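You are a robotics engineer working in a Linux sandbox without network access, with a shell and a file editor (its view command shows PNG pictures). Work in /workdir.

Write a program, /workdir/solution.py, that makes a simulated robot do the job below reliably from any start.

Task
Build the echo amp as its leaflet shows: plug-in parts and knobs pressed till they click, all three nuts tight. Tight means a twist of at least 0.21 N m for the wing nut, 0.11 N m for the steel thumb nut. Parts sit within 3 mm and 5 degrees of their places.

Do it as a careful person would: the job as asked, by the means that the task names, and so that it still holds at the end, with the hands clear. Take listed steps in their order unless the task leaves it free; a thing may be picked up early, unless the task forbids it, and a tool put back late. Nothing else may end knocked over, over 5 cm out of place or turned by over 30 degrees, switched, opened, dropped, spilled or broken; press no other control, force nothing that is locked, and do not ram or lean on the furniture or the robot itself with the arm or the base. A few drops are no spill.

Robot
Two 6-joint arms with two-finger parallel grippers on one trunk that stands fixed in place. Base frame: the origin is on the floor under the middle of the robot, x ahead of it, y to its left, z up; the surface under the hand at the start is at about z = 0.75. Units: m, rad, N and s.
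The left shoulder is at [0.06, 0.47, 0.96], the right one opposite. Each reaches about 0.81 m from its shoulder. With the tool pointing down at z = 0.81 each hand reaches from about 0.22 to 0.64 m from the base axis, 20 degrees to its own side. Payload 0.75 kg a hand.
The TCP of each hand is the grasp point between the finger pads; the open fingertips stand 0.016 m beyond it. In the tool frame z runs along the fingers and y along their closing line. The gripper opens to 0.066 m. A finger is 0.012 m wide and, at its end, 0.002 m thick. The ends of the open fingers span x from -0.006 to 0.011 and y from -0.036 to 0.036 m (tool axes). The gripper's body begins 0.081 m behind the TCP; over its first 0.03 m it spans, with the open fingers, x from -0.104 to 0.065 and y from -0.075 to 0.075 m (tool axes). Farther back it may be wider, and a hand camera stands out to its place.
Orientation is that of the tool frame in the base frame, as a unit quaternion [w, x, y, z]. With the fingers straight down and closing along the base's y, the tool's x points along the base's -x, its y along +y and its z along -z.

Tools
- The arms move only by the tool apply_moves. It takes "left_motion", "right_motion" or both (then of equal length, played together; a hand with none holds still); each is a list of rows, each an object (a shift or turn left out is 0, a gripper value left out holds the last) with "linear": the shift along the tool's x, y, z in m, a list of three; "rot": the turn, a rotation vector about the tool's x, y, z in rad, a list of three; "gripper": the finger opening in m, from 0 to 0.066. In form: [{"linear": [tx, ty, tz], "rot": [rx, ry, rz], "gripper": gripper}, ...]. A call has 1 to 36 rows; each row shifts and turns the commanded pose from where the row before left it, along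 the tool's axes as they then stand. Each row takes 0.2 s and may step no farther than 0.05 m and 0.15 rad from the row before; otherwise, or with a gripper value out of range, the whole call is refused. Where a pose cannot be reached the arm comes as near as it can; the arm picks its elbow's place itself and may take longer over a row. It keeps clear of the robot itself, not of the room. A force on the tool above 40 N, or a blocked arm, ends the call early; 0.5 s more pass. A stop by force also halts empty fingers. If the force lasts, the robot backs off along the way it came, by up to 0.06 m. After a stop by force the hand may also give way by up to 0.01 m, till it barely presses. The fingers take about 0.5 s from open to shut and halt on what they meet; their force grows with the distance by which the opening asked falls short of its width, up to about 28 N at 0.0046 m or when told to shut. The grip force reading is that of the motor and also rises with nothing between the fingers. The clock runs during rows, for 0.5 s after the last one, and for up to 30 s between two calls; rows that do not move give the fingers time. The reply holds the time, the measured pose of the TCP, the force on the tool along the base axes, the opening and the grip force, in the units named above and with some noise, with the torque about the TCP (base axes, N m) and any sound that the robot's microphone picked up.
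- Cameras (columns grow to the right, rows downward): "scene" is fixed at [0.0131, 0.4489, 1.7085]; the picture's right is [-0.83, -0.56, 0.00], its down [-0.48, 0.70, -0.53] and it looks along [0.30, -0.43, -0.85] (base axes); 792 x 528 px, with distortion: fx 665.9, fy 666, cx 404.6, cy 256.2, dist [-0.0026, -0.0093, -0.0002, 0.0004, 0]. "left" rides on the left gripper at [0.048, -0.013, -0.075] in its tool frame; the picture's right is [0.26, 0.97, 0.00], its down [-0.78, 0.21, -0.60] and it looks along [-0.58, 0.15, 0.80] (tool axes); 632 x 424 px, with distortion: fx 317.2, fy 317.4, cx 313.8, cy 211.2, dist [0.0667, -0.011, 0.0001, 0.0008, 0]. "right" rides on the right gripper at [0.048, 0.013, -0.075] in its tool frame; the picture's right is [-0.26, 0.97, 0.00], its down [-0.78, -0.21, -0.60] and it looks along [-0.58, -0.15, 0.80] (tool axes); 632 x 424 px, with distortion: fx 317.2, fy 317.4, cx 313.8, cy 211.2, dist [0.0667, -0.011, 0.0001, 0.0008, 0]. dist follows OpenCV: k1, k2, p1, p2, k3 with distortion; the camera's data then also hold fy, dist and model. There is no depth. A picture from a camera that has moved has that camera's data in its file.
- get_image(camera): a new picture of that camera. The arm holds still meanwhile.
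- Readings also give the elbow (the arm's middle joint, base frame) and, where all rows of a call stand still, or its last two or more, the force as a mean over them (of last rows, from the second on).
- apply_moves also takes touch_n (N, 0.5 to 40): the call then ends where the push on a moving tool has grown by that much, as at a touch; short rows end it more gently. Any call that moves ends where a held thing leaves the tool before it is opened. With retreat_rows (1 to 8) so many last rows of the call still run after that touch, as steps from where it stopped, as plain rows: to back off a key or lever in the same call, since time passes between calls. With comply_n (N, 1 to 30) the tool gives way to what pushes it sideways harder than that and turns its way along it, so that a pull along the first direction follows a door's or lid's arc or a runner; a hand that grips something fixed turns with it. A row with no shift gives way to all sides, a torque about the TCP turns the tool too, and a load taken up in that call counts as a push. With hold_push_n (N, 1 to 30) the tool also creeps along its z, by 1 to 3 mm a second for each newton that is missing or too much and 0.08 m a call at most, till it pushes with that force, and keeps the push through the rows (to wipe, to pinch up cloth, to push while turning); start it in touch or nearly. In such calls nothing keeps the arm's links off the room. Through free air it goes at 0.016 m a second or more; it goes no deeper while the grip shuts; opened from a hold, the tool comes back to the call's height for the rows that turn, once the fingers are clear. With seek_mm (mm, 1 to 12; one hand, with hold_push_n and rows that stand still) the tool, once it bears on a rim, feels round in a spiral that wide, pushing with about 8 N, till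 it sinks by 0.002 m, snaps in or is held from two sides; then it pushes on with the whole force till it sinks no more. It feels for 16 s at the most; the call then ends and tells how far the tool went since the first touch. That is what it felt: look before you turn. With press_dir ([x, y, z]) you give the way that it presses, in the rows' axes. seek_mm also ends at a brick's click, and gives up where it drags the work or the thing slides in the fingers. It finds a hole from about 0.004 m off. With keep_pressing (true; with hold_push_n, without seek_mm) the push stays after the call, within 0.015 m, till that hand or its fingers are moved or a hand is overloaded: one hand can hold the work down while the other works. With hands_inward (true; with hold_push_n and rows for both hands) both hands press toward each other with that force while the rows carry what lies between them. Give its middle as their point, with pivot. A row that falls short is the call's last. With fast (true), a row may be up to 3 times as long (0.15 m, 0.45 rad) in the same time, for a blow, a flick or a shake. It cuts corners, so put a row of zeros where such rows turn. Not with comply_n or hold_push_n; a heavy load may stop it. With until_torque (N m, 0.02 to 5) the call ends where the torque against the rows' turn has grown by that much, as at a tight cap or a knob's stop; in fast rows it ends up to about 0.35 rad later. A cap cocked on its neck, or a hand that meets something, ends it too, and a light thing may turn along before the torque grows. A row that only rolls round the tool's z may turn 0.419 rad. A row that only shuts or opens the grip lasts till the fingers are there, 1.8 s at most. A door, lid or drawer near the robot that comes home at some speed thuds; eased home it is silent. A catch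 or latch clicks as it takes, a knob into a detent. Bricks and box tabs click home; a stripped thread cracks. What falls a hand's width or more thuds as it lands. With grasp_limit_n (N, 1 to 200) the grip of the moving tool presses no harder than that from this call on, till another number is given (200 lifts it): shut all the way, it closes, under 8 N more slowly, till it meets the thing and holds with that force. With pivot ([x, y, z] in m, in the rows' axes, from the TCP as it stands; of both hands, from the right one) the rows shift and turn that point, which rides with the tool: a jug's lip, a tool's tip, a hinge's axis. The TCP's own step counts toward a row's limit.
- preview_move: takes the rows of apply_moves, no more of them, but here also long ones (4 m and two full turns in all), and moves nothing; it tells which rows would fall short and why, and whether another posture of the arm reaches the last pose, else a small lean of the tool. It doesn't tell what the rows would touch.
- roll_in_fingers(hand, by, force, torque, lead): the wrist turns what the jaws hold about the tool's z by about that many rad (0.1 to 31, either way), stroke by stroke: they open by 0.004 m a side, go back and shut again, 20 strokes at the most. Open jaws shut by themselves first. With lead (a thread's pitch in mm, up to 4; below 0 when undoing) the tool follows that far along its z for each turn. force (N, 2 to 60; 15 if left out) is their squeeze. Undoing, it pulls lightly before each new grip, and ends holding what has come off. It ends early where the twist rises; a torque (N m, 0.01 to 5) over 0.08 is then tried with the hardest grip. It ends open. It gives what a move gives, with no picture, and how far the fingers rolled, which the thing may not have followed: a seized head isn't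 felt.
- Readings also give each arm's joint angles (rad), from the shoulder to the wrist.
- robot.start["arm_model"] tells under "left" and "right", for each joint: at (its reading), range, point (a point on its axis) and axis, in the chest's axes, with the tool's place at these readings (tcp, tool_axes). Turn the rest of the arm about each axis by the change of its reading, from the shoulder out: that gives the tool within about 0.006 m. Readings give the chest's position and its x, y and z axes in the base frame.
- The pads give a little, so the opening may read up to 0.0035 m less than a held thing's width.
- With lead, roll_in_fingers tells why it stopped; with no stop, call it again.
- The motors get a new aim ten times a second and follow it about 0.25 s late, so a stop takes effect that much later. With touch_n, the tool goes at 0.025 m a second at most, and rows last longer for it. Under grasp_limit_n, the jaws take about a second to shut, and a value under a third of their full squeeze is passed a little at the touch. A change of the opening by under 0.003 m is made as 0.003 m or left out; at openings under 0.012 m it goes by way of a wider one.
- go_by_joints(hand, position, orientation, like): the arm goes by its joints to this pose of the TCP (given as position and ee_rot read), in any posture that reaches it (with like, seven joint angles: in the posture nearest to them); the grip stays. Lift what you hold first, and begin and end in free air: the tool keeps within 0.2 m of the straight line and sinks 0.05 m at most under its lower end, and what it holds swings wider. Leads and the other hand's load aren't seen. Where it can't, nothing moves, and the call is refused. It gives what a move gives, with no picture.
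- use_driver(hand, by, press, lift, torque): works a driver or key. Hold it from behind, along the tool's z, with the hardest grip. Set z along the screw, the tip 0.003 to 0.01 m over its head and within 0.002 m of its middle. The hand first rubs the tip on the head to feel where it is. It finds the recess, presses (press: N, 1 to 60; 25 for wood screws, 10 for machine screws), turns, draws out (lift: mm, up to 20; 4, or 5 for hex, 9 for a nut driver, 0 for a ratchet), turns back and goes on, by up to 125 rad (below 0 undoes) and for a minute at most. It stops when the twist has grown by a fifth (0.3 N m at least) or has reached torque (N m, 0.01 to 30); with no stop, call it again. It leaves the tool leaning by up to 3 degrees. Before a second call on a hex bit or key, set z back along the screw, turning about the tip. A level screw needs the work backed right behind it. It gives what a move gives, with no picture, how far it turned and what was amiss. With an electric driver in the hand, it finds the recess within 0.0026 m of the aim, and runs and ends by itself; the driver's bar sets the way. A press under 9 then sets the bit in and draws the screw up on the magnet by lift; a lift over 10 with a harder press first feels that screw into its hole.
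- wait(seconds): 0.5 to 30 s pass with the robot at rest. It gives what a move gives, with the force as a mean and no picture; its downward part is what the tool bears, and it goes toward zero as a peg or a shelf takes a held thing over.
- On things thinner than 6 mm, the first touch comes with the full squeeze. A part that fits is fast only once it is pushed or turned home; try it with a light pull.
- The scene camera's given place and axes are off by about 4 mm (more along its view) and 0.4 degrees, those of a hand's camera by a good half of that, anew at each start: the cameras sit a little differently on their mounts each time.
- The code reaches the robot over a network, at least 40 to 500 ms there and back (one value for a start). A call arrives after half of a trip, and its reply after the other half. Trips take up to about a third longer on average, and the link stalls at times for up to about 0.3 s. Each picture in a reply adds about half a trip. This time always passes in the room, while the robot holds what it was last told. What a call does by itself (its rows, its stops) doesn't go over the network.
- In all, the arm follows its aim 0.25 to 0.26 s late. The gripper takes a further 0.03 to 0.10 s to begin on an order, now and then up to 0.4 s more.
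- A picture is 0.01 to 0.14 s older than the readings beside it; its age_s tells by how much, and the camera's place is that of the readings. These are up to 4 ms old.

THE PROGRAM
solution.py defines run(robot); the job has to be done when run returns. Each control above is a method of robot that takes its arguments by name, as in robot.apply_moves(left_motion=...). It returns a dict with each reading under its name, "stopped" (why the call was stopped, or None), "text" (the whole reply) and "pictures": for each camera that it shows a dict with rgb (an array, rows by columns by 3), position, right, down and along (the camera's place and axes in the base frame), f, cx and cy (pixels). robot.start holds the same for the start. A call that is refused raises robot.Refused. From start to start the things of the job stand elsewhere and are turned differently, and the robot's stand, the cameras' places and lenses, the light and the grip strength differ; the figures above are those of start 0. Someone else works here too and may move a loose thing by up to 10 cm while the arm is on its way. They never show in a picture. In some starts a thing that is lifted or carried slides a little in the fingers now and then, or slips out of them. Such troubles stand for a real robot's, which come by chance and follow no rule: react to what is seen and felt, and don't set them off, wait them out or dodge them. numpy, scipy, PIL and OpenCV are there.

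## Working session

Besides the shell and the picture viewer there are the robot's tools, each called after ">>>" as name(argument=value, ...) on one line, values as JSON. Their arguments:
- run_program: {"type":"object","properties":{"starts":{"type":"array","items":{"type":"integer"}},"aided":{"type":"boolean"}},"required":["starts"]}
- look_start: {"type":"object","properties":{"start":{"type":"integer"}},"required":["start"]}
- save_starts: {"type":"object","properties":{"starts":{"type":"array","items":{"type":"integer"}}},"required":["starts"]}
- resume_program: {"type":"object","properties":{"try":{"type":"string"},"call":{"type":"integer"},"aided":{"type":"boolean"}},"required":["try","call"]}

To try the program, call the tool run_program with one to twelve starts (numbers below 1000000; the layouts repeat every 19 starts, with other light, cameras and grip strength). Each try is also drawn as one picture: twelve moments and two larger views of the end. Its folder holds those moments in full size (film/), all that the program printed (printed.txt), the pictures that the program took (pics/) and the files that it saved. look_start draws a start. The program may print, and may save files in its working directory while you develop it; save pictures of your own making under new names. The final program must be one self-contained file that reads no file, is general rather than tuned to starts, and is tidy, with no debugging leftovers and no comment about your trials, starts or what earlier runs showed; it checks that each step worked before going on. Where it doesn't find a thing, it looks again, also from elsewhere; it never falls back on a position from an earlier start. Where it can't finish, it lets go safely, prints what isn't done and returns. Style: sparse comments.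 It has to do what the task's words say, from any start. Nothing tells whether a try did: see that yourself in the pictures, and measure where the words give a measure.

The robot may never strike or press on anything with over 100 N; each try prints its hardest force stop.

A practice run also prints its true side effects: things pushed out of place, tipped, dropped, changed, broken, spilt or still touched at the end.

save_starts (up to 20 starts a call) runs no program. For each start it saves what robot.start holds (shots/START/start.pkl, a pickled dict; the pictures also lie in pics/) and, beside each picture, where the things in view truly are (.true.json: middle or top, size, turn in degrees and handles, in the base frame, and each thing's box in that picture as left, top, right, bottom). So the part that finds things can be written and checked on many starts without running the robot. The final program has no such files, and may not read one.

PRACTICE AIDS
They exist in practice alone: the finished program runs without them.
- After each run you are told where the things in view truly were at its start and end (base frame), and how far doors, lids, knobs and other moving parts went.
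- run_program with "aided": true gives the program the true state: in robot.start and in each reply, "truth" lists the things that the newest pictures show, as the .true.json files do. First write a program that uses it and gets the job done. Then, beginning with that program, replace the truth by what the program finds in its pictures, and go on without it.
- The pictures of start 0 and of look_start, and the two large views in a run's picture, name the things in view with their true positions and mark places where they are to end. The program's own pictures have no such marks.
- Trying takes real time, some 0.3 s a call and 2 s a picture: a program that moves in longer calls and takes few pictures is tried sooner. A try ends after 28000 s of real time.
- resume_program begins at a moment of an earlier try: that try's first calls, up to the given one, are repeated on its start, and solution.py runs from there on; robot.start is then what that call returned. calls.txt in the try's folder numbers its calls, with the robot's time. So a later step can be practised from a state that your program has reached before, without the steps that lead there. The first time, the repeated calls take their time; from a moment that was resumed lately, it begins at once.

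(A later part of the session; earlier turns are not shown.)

```bash
cd /workdir/dev; cat src/p3_vision.py src/p4_filter.py src/p5_arm.py
```

```text
# ---------------------------------------------------------------- seeing

# Stresses differences of hue over those of brightness, which shadows make too.
HUES = np.float32(np.eye(3) - 0.67 * np.outer(unit(BENCH[:3]), unit(BENCH[:3])))


def shade(rgb):
    """Two hues and the brightness of colours, as logarithms against the table's."""
    logs = np.log((np.asarray(rgb, np.float32)[..., :3] + 14) / (np.float32(BENCH[:3]) + 14))
    return logs @ np.float32([[1, 0, 1 / 3], [-1, -1, 1 / 3], [0, 1, 1 / 3]])


def strangeness(shades):
    """From 0 for bare table, lit or in shadow, to 1 for anything else."""
    light = np.maximum(shades[..., 2] - 0.15, 0) / 0.08 + np.maximum(-0.55 - shades[..., 2], 0) / 0.2
    return 1 - np.exp(-(((shades[..., 0] / 0.04) ** 2 + (shades[..., 1] / 0.06) ** 2) ** 2 + light ** 2))


def likeness(shades, colour):
    """How well shades of a picture pass for a colour."""
    colour = np.asarray(colour, np.float32)
    own, mirrors = shade(colour), colour[..., 3] > 0
    hue = np.where(mirrors, 0.16, 0.13 + 0.3 * np.hypot(own[..., 0], own[..., 1]))
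    off = shades - own
    light = np.where(mirrors, np.where(off[..., 2] > 0, 0.2, 1.1), 0.65)
    return np.exp(-(off[..., 0] ** 2 + off[..., 1] ** 2) / hue ** 2 - (off[..., 2] / light) ** 2)


def pixel_grid(columns, rows):
    return np.stack(np.meshgrid(columns, rows), -1).astype(np.float32)


class Lens:
    def __init__(self, picture):
        self.focal = np.array([picture["f"], picture.get("fy", picture["f"])], float)
        self.centre = np.array([picture["cx"], picture["cy"]], float)
        self.dist = np.array(picture.get("dist", np.zeros(5)), float)
        self.size = np.array(picture["rgb"].shape[1::-1])

    def bend(self, n):
        k1, k2, p1, p2, k3 = self.dist
        x, y = n[..., 0], n[..., 1]
        r2 = np.minimum(x * x + y * y, 3.0)
        gain = 1 + r2 * (k1 + r2 * (k2 + r2 * k3))
        return np.stack([x * gain + 2 * p1 * x * y + p2 * (r2 + 2 * x * x),
                         y * gain + 2 * p2 * x * y + p1 * (r2 + 2 * y * y)], -1)

    def project(self, points):
        return self.bend(points[..., :2] / np.maximum(points[..., 2:], 1.0)) * self.focal + self.centre

    def rays(self, pixels):
        target = (np.asarray(pixels, float) - self.centre) / self.focal
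        n = target
        for _ in range(4):
            n = n + target - self.bend(n)
        return unit(np.concatenate([n, np.ones_like(n[..., :1])], -1))

    def inside(self, pixels, margin=2):
        return ((pixels > margin) & (pixels < self.size - 1 - margin)).all(-1)


def sample(image, pixels):
    pixels = np.asarray(pixels, np.float32)
    return cv2.remap(image, pixels[..., 0], pixels[..., 1], cv2.INTER_LINEAR, borderMode=cv2.BORDER_CONSTANT)


class Fit:
    """A pose found in a picture, with what the picture alone tells about it."""

    def __init__(self, T, info=None, pull=None, share=0.0, count=0):
        self.T, self.share, self.count = T, share, count
        self.info = np.zeros((6, 6)) if info is None else info
        self.pull = np.zeros(6) if pull is None else pull


class View:
    """A picture, the pose of its camera and the bodies (shape, pose) of the hand that took it."""

    def __init__(self, picture, camera, own=(), gain=(1, 1, 1)):
        self.lens, self.camera, self.own = Lens(picture), camera, list(own)
        self.gain = self.balance(picture["rgb"], np.float32(gain))
        self.image = picture["rgb"] * self.gain
        self.slopes = [cv2.Scharr(self.image, -1, dx, 1 - dx, scale=1 / 32) for dx in (1, 0)]

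    def balance(self, rgb, gain):
        """The gains that give the table its known colour."""
        pixels = pixel_grid(*(np.arange(4, size, 8) for size in self.lens.size))
        x, y, _ = self.on_level(pixels, TABLE_Z).T
        colours = rgb[4::8, 4::8][((x > 260) & (x < 560) & (y > -540) & (y < 430)).T]
        for tolerance in (0.14, 0.06, 0.03):
            shades = shade(colours * gain)
            bare = (norm(shades[:, :2]) < tolerance) & (shades[:, 2] > -0.6)
            if bare.sum() > 200:
                gain = gain * np.float32(BENCH[:3] / np.median(colours[bare] * gain, axis=0))
        return gain

    def project(self, points):
        return self.lens.project(apply(inverse(self.camera), points))

    def rays(self, pixels):
        return self.lens.rays(pixels) @ self.camera[:3, :3].T

    def on_level(self, pixels, z):
        rays, eye = self.rays(pixels), self.camera[:3, 3]
        return eye + rays * (z - eye[2]) / np.minimum(rays[..., 2:], -1e-3)

    def shows(self, point, radius=0.0):
        local = apply(inverse(self.camera), point)
        return local[Z] > 20 and self.lens.inside(self.lens.project(local), -radius * self.lens.focal[0] / local[Z])

    def hand_bodies(self):
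        return [(shape, self.camera @ T) for shape, T in self.own]

    def cover(self, bodies):
        """Marks the pixels that these bodies or the hand cover."""
        mask = np.zeros(self.lens.size[::-1], np.uint8)
        for shape, T in list(bodies) + self.hand_bodies():
            for hull in shape.hulls if self.shows(apply(T, shape.middle), 1.7 * shape.radius) else ():
                cv2.fillConvexPoly(mask, cv2.convexHull(self.project(apply(T, hull)).round().astype(np.int32)), 1)
        return mask

    def render(self, rays, bodies):
        """Along each ray: the distance, the index of the body (-1 for the table) and its colour."""
        eye = self.camera[:3, 3]
        depth, index = np.full(len(rays), 1e5), np.full(len(rays), -1)
        colour = np.tile(np.array(BENCH, float), (len(rays), 1))
        for k, (shape, T) in enumerate(bodies):
            offset = apply(T, shape.middle) - eye
            near = np.nonzero(offset @ offset - (rays @ offset) ** 2 < shape.radius ** 2)[0]
            if len(near):
                i, t, solid, normal = shape.cast(apply(inverse(T), eye), rays[near] @ T[:3, :3])
                front = t < depth[near[i]]
                i = near[i[front]]
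                depth[i], index[i], colour[i] = t[front], k, shape.colours[solid[front]]
                colour[i, :3] *= np.where(colour[i, 3] < 0, 0.9, 0.76 + 0.24 * normal[front] @ T[2, :3])[:, None]
        return depth, index, colour

    def normals(self, points, tangents):
        pixels = self.project(points)
        step = self.project(points + 0.1 * tangents) - pixels
        return pixels, unit(step[:, ::-1] * (1, -1)), 10 * norm(step)

    def edges(self, shape, T, others, most=700):
        """The shape's visible edge points with the step in colour that is expected across them."""
        eye = self.camera[:3, 3]
        local, tangents = shape.outline(apply(inverse(T), eye))
        points = apply(T, local)
        pixels, normals, scale = self.normals(points, tangents @ T[:3, :3].T)
        lot = np.arange(len(points)) * 0.6180339887 % 1
        ahead = (points - eye) @ self.camera[:3, 2] > 20
        keep = np.nonzero(ahead & self.lens.inside(pixels) & (lot < scale * shape.step / 2.5))[0]
        bodies = [(shape, T)] + list(others) + self.hand_bodies()
        depth = self.render(unit(points[keep] - eye), bodies)[0]
        keep = keep[depth > norm(points[keep] - eye) - 0.6]
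        keep = keep[np.argsort(lot[keep])[:most]]
        sides = pixels[keep] + normals[keep] * np.array([1.0, -1.0])[:, None, None]
        depth, index, colour = self.render(self.rays(sides.reshape(-1, 2)), bodies)
        depth, index, colour = depth.reshape(2, -1), index.reshape(2, -1), colour.reshape(2, -1, 4)
        step = colour[0, :, :3] - colour[1, :, :3]
        shiny = (colour[..., 3].max(0) > 0) | ((index > len(others)).any(0) & (norm(step) < 110))
        hidden = ((index > 0) & (depth < norm(points[keep] - eye) - 2)).any(0)
        good = (norm(step) > 8) & ~hidden
        sure = np.where(shiny | (norm(step) < 45), 0, norm(step) / (norm(step @ HUES) ** 2 + 1))[:, None] * (step @ HUES)
        self.kept = keep[good]
        return local[keep[good]], tangents[keep[good]], sure[good]

    def response(self, pixels, normals, sure):
        """Strength of the expected edge at pixels (edges by places by 2)."""
        slope = sum(sample(s, pixels) * n[:, None, None] for s, n in zip(self.slopes, normals.T.astype(np.float32)))
        hues = slope @ HUES
        size, hue_size = (np.sqrt(np.einsum("npc,npc->np", s, s)) for s in (slope, hues))
        signed = np.einsum("npc,nc->np", hues, sure.astype(np.float32))
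        return np.where(sure.any(1)[:, None], np.maximum(1.4 * signed - 0.4 * hue_size * norm(sure)[:, None], 0), size)

    def best_shift(self, pixels, normals, sure, reach):
        """The shift in the picture, within reach pixels, under which the edges match best."""
        pick = np.arange(0, len(pixels), max(1, len(pixels) // 110))
        pixels, normals, sure = pixels[pick], normals[pick], sure[pick]
        steps = np.arange(-reach, reach + 0.1, 1.5 if reach < 25 else 2.0)
        shifts = np.stack(np.meshgrid(steps, steps), -1).reshape(-1, 2)
        shifts = shifts[norm(shifts) <= reach]
        spots = pixels[:, None] + shifts
        strength = self.response(spots, normals, sure)
        across = self.response(spots, normals[:, ::-1] * (1, -1), 0 * sure)
        strength = np.maximum(strength - 0.6 * across, 0)
        score = (strength / (strength + 8)).mean(0) * (1 - 0.1 * (norm(shifts) / reach) ** 2)
        return shifts[score.argmax()], score.max()

    def jacobian(self, points, origin):
        """How pixels move under a twist about origin."""
        local = apply(inverse(self.camera), points)
        n = local[:, :2] / local[:, 2:]
        axes = self.camera[:3, :3].T
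        scale = self.lens.focal * (1 + 2 * self.lens.dist[0] * (n ** 2).sum(1, keepdims=True)) / local[:, 2:]
        by_shift = (axes[:2] - n[..., None] * axes[2]) * scale[..., None]
        return np.concatenate([by_shift, np.cross((points - origin)[:, None], by_shift)], 2)

    def track(self, shape, prior, cov, others=(), reach=0, start=None):
        """Fits the shape's edges to the picture; cov is the covariance of a twist away from prior."""
        T = prior if start is None else start
        stiffness = np.linalg.inv(cov + spread(0.01, 0.005))
        fit = Fit(T)
        for radius in ([0] if reach else []) + ([8.0] if reach > 12 and shape.radius > 50 else []) + [4.0, 2.5, 1.6]:
            if radius != 1.6:
                local, tangents, sure = self.edges(shape, T, others, 700 if radius == 2.5 else 300)
            if len(local) < 8:
                return Fit(T)
            points = apply(T, local)
            pixels, normals, _ = self.normals(points, tangents @ T[:3, :3].T)
            J = self.jacobian(points, T[:3, 3])
            away = twist_between(prior, T)
            if not radius:
                shift, _ = self.best_shift(pixels, normals, sure, reach)
                J = J.reshape(-1, 6) / np.sqrt(len(local))
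                want = np.tile(shift, len(local)) / np.sqrt(len(local))
                T = nudged(T, np.linalg.solve(J.T @ J + stiffness, J.T @ want - stiffness @ away))
                continue
            J = np.einsum("nc,ncj->nj", normals, J)
            offsets = np.arange(-radius - 0.5, radius + 0.6, 0.5)
            strength = self.response(pixels[:, None] + offsets[:, None] * normals[:, None], normals, sure)
            left, mid, right = strength[:, :-2], strength[:, 1:-1], strength[:, 2:]
            peaks = np.where((mid >= left) & (mid > right), mid / (mid + 8), 0)
            places = offsets[1:-1] + 0.25 * (right - left) / np.maximum(2 * mid - left - right, 1e-3)
            twist, rows = np.zeros(6), np.arange(len(local))
            for width in np.linspace(radius, 0.35 * radius, 5):
                miss = places - (J @ twist)[:, None]
                merit = peaks ** 2 / (1 + (miss / width) ** 2) ** 2
                best = merit.argmax(1)
                weight, found = 2 * merit[rows, best], np.where(peaks[rows, best] > 0, places[rows, best], 0)
                info, pull = J.T @ (J * weight[:, None]), J.T @ (weight * found)
                twist = np.linalg.solve(info + stiffness, pull - stiffness @ away)
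            T = nudged(T, twist)
            matched = (np.abs(found - J @ twist) < 1.0) & (peaks[rows, best] > 0.3)
            share = np.average(matched, weights=np.where(sure.any(1), 1, 0.4))
            fit = Fit(T, info, pull - info @ twist, share, int(matched.sum()))
            fit.debug = (self.kept, pixels + normals * found[:, None], normals, weight, matched)
        return fit


# ---------------------------------------------------------------- knowing where things are

class Filter:
    """One Kalman filter over the errors of the arms and the poses of all things."""

    def __init__(self):
        self.cov, self.frames = np.zeros((0, 0)), []

    def add(self, frame, cov):
        start = len(self.cov)
        self.cov = block_diag(self.cov, cov)
        self.frames.append(frame)
        return slice(start, len(self.cov))

    def doubt(self, H):
        return H @ self.cov @ H.T

    def update(self, H, info, pull):
        """Takes in a measurement of H @ state, given as information matrix and vector."""
        cross = self.cov @ H.T
        gain = cross @ np.linalg.inv(np.eye(len(H)) + info @ H @ cross)
        self.cov = self.cov - gain @ info @ cross.T
        self.cov = (self.cov + self.cov.T) / 2
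        step = gain @ pull
        for frame in self.frames:
            frame.correct(step[frame.slot])

    def remap(self, slot, rows, noise):
        """The state in slot becomes rows @ state, plus noise."""
        F = np.eye(len(self.cov))
        F[slot] = rows
        self.cov = F @ self.cov @ F.T
        self.cov[slot, slot] += noise


class Frame:
    """A pose that rides on a parent frame, or stands in the room."""

    def __init__(self, kalman, parent, local, cov):
        self.kalman, self.parent, self.local = kalman, parent, local
        self.slot = kalman.add(self, cov)

    @property
    def T(self):
        return self.parent.T @ self.local if self.parent else self.local

    @property
    def place(self):
        return self.T[:3, 3]

    def axes(self):
        return np.kron(np.eye(2), self.parent.T[:3, :3] if self.parent else np.eye(3))

    def jacobian(self):
        J = np.zeros((6, len(self.kalman.cov)))
        if self.parent:
            J = lever(self.parent.place, self.place) @ self.parent.jacobian()
        J[:, self.slot] += self.axes()
        return J

    def against(self, other, point=None):
        """How the state moves this frame as seen from the other: a twist about point, in room axes."""
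        point = self.place if point is None else point
        J = lever(self.place, point) @ self.jacobian()
        return J - lever(other.place, point) @ other.jacobian() if other else J

    def correct(self, step):
        self.local = nudged(self.local, step)

    def attach(self, parent):
        rows, T = self.against(parent), self.T
        self.parent, self.local = parent, inverse(parent.T) @ T if parent else T
        self.kalman.remap(self.slot, self.axes().T @ rows, 0)

    def reset(self, parent, local, cov):
        self.parent, self.local = parent, local
        self.kalman.remap(self.slot, 0, cov)

    def loosen(self, cov):
        """Adds doubt, given in room axes."""
        self.kalman.cov[self.slot, self.slot] += self.axes().T @ cov @ self.axes()


# ---------------------------------------------------------------- the arms

UPPER_ARM = np.array([59.55, 0.0, 300.0])
FOREARM, HAND_LENGTH = 300.0, 199.7
LOWEST = np.array([-3.0, -1.7, 0.0, -3.0, 0.25, -3.0])
HIGHEST = np.array([3.0, 1.2, 3.05, 3.0, 2.17, 3.0])
STRETCH = norm(UPPER_ARM) + FOREARM
WOBBLE = spread(0.25, 0.06)
HOP = 12.0
SWAY = 0.02
# A joint trails its aim by the sag, and by the friction band against its motion.
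SAG = np.array([0, -18, -8, 0, 0, 0]) * 1e-3
BAND = np.array([2.5, 14, 9, 5, 5, 4]) * 1e-3
STIFFNESS = np.array([43, 265, 106, 10.4, 37, 10.4]) * 1e3


def chain(q):
    """Tool poses from the shoulder for joint angles (..., 6), with the joints' points and axes."""
    waist = about(Z, q[..., 0])
    fore = waist @ about(Y, q[..., 1] + q[..., 2])
    rolled = fore @ about(Z, q[..., 3])
    hand = rolled @ about(Y, q[..., 4]) @ about(Z, q[..., 5])
    elbow = waist @ about(Y, q[..., 1]) @ UPPER_ARM
    wrist = elbow + FOREARM * fore[..., Z]
    points = np.stack([0 * elbow, 0 * elbow, elbow, wrist, wrist, wrist], -2)
    axes = np.stack([waist[..., Z], waist[..., Y], waist[..., Y], fore[..., Z], rolled[..., Y], hand[..., Z]], -2)
    return pose(wrist + HAND_LENGTH * hand[..., Z], hand), points, axes


def joints_for(T):
    """Joint angles for tool poses from the shoulder, and the reach to spare (below 0: out of reach)."""
    wrist = T[..., :3, 3] - HAND_LENGTH * T[..., :3, Z]
    upper, bend = norm(UPPER_ARM), np.arctan2(UPPER_ARM[X], UPPER_ARM[Z])
    elbow = np.arccos(np.clip((norm(wrist) ** 2 - upper ** 2 - FOREARM ** 2) / (2 * upper * FOREARM), -1, 1))
    waist = np.arctan2(wrist[..., Y], wrist[..., X])
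    shoulder = np.arctan2(norm(wrist[..., :2]), wrist[..., Z]) - bend
    shoulder = shoulder - np.arctan2(FOREARM * np.sin(elbow), upper + FOREARM * np.cos(elbow))
    M = np.swapaxes(about(Z, waist) @ about(Y, shoulder + elbow + bend), -1, -2) @ T[..., :3, :3]
    q = np.stack([waist, shoulder, elbow + bend, np.arctan2(M[..., 1, 2], M[..., 0, 2]),
                  np.arccos(np.clip(M[..., 2, 2], -1, 1)), np.arctan2(M[..., 2, 1], -M[..., 2, 0])], -1)
    return q, np.minimum(STRETCH - norm(wrist), 200 * np.minimum(q - LOWEST, HIGHEST - q).min(-1))


def trail(motion):
    return SAG + BAND * np.tanh(motion / 0.006)


def camera_pose(picture):
    u, _, vt = np.linalg.svd(np.array([picture[k] for k in ("right", "down", "along")], float).T)
    return pose(1000 * np.array(picture["position"], float), u @ vt)


class Arm(Frame):
    """An arm as the frame of its tool. Its state: joint offsets, joint sag and what those leave unexplained."""

    def __init__(self, robot, kalman, name):
        self.robot, self.kalman, self.name, self.parent = robot, kalman, name, None
        start = robot.start
        model, chest = start["arm_model"][name], 1000 * np.array(start["chest position"])
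        self.shoulder = 1000 * np.array(model["point"][1]) + chest.round()
        self.signs = np.array([-1, 1, 1, -1, 1, -1]) if name == "left" else np.ones(6)
        self.state = np.zeros(18)
        sag = np.array([0, 0.08, 0.2, 0.5, 0.5, 0]) * DEG
        self.slot = kalman.add(self, block_diag(np.eye(6) * (1.5 * DEG) ** 2, np.diag(sag ** 2), WOBBLE))
        self.held, self.width, self.load, self.opening, self.heard, self.parked = None, 0.0, 0.0, 66.0, "", False
        self.read, self.q, self.lead, self.offset, self.gain = None, None, np.zeros(6), np.zeros(6), (1, 1, 1)
        self.take_in(start)
        self.read = pose(1000 * np.array(model["tcp"]) + chest.round(), Rotation.from_matrix(
            np.array(model["tool_axes"]).T).as_matrix())
        self.mount = inverse(self.read) @ camera_pose(start["pictures"][name])
        self.aim = self.exact_joints()
        self.camera = Frame(kalman, self, self.mount, spread(2.5, 0.25))
        self.refresh()

    def take_in(self, reply):
        w, x, y, z = reply[f"{self.name}_ee_rot"]
        self.reply = reply
        self.q = np.array(reply[f"{self.name}_joint angles"])[[0, 1, 3, 4, 5, 6]] * self.signs
        self.gap = 1000 * reply[f"{self.name}_finger_gap"]
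        self.force = np.array(reply[f"{self.name}_contact_force"])
        self.moved_to(pose(1000 * np.array(reply[f"{self.name}_position"]), Rotation.from_quat([x, y, z, w]).as_matrix()))

    def moved_to(self, read):
        if self.read is not None:
            step = twist_between(self.read, read)
            self.forget(norm(step[:3]) / 150 + norm(step[3:]) / 1.5)
        self.read = read
        self.refresh()

    def forget(self, amount):
        kept, last = np.exp(-amount), slice(self.slot.stop - 6, self.slot.stop)
        self.state[12:] *= kept
        self.kalman.cov[last] *= kept
        self.kalman.cov[:, last] *= kept
        self.kalman.cov[last, last] += (1 - kept ** 2) * WOBBLE

    def torques(self, q):
        T, points, axes = chain(q)
        masses = [(points[2], 9, 2), (points[3], 6, 3), (apply(T, (-20, 0, -85)), 6, 6), (T[:3, 3], self.load, 6)]
        return sum(weight / 1000 * (axes * np.cross(at - points, -UP)).sum(1) * (np.arange(6) < carriers)
                   for at, weight, carriers in masses)

    def bend(self, q):
        return self.state[:6] + self.state[6:12] * self.torques(q)

    def twists(self, q):
        T, points, axes = chain(q)
        return np.c_[np.cross(axes, T[:3, 3] - points), axes].T

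    def refresh(self):
        unread = inverse(chain(self.q)[0]) @ shifted(self.read, -self.shoulder)
        self.local = nudged(shifted(chain(self.q + self.bend(self.q))[0] @ unread, self.shoulder), self.state[12:])

    def jacobian(self):
        J, twists = np.zeros((6, len(self.kalman.cov))), self.twists(self.q + self.bend(self.q))
        J[:, self.slot] = np.c_[twists, twists * self.torques(self.q), np.eye(6)]
        return J

    def correct(self, step):
        self.state += step
        self.refresh()

    def exact_joints(self):
        """The joint readings, made finer by the pose reading."""
        weight = np.r_[np.full(3, 1 / 0.04), np.full(3, 1 / 6e-4)]
        J = self.twists(self.q) * weight[:, None]
        miss = twist_between(shifted(chain(self.q)[0], self.shoulder), self.read) * weight
        return self.q + np.linalg.solve(J.T @ J + np.eye(6) / 3e-4 ** 2, J.T @ miss)

    def spare_reach(self, T):
        return joints_for(shifted(T, -self.shoulder))[1]

    def joints(self, T):
        """The joint readings at which the tool truly has this pose."""
        q = joints_for(shifted(nudged(T, -self.state[12:]), -self.shoulder))[0]
        return q - self.bend(q)

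    def call(self, control, **arguments):
        reply = getattr(self.robot, control)(**arguments)
        self.take_in(reply)
        self.heard += "".join(line for line in reply["text"].splitlines() if line.startswith("heard"))
        if "out of reach" in reply["text"]:
            reply = dict(reply, stopped="out of reach")
        if reply["stopped"]:
            self.aim = self.exact_joints()
            if self.held and "left the tool" in reply["stopped"]:
                raise Failed(f"the {self.held.name} slipped out")
        return reply

    def follow(self, path, opening=None, **options):
        """Plays joint aims as rows, one after another. Returns the last reply."""
        aims = [self.aim]
        for q in path:
            fine = chain(np.linspace(aims[-1], q, 21))[0]
            shift, swing = norm(np.diff(fine[:, :3, 3], axis=0)), norm(np.diff(fine[:, :3, :3], axis=0)).max(1)
            count = int(max(20 * shift.max() / 46, 20 * swing.max() / 0.12, np.abs(q - aims[-1]).max() / 0.14)) + 1
            aims += list(np.linspace(aims[-1], q, count + 1)[1:])
        poses = chain(np.array(aims))[0]
        steps = [inverse(a) @ b for a, b in zip(poses, poses[1:])]
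        self.opening = self.opening if opening is None else opening
        rows = [{"linear": (s[:3, 3] / 1000).tolist(), "rot": turn_vector(s[:3, :3]).tolist(),
                 "gripper": float(self.opening) / 1000} for s in steps]
        for k in range(0, len(rows), 36):
            self.aim = aims[min(k + 36, len(rows))]
            reply = self.call("apply_moves", **{f"{self.name}_motion": rows[k:k + 36]}, **options)
            if reply["stopped"]:
                break
        return reply

    def grip(self, opening, **options):
        return self.follow([self.aim], opening, **options)

    def line(self, A, B, pace=25.0):
        """Joint angles along a straight way from one true pose to another."""
        step = twist_between(A, B)
        count = int(max(norm(step[:3]) / pace, norm(step[3:]) / 0.1)) + 1
        return [self.joints(nudged(A, step * (k + 1) / count)) for k in range(count)]

    def go(self, q):
        """One smooth move of the joints to these aims."""
        T = shifted(chain(q)[0], self.shoulder)
        x, y, z, w = Rotation.from_matrix(T[:3, :3]).as_quat()
        before, self.aim = self.aim, q
        try:
            return self.call("go_by_joints", hand=self.name, position=(T[:3, 3] / 1000).tolist(),
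                             orientation=[w, x, y, z], like=np.insert(q * self.signs, 2, 0).tolist())
        except self.robot.Refused:
            self.aim = before
            return self.follow([q, q])

    def reach(self, T):
        q = self.joints(T)
        return self.go(q + self.lead + trail(q - self.exact_joints()))

    def land(self, T, learn=0.5):
        """Comes down to T from a hop in which all joints move. They trail alike each time, so it learns."""
        q = self.joints(T)
        J = (lever(T[:3, 3], apply(T, PINCH)) @ self.twists(q))[:3]
        sway = np.r_[1, -np.linalg.solve(J[:, 1:4], J[:, 0]), 0, 2.5]
        size = self.held.shape.radius if self.held else 1
        up = self.joints(raised(T, HOP)) + SWAY * sway * min(1, 3.2 / np.abs(sway).max(), 80 / size)
        self.go(up + self.lead + trail(up - q))
        self.offset = self.lead + trail(q - up)
        self.go(q + self.offset)
        self.lead = self.lead + learn * np.clip(q - self.exact_joints(), -0.006, 0.006)

    def sink(self, depth):
        """Goes on straight down after a landing."""
        q = self.aim - self.offset
        return self.go(joints_for(raised(chain(q)[0], -depth))[0] + self.offset)

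    def lean_on(self, force, point):
        """Leads the joints so that the tool, where it stands, bears on this point with this force."""
        wrench = np.r_[force, np.cross(point - self.place, force)]
        return self.twists(self.q).T @ wrench / STIFFNESS

    def rise(self, height):
        start, short = self.T, 0.0
        for _ in range(int(height / 40) + 4):
            if self.place[Z] > start[Z, 3] + height - 3:
                return
            part = min(height, self.place[Z] - start[Z, 3] + 40)
            self.reach(raised(start, part + short))
            short = np.clip(short + start[Z, 3] + part - self.place[Z], 0, 15)

    def twist(self, idle, peak, steady):
        """Rolls by half a turn, or up to a peak or steady torque beyond idle. The joint is a spring: its lag tells the torque."""
        start, turned, torques = self.aim, 0.0, []
        while turned < np.pi:
            turned = min(turned + (0.13 if torques and torques[-1] > 0.6 * peak else 0.45), np.pi)
            self.go(start + turned * np.eye(6)[5])
            torques.append((self.aim - self.exact_joints())[5] * STIFFNESS[5] / 1000 - idle)
            if torques[-1] > peak or len(torques) > 2 and np.mean(torques[-3:]) > steady:
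                self.go(np.r_[self.aim[:5], self.exact_joints()[5]])
                break
        return np.array(torques)

    def picture(self):
        picture = self.robot.get_image(camera=self.name)["pictures"][self.name]
        self.moved_to(camera_pose(picture) @ inverse(self.mount))
        return picture
```

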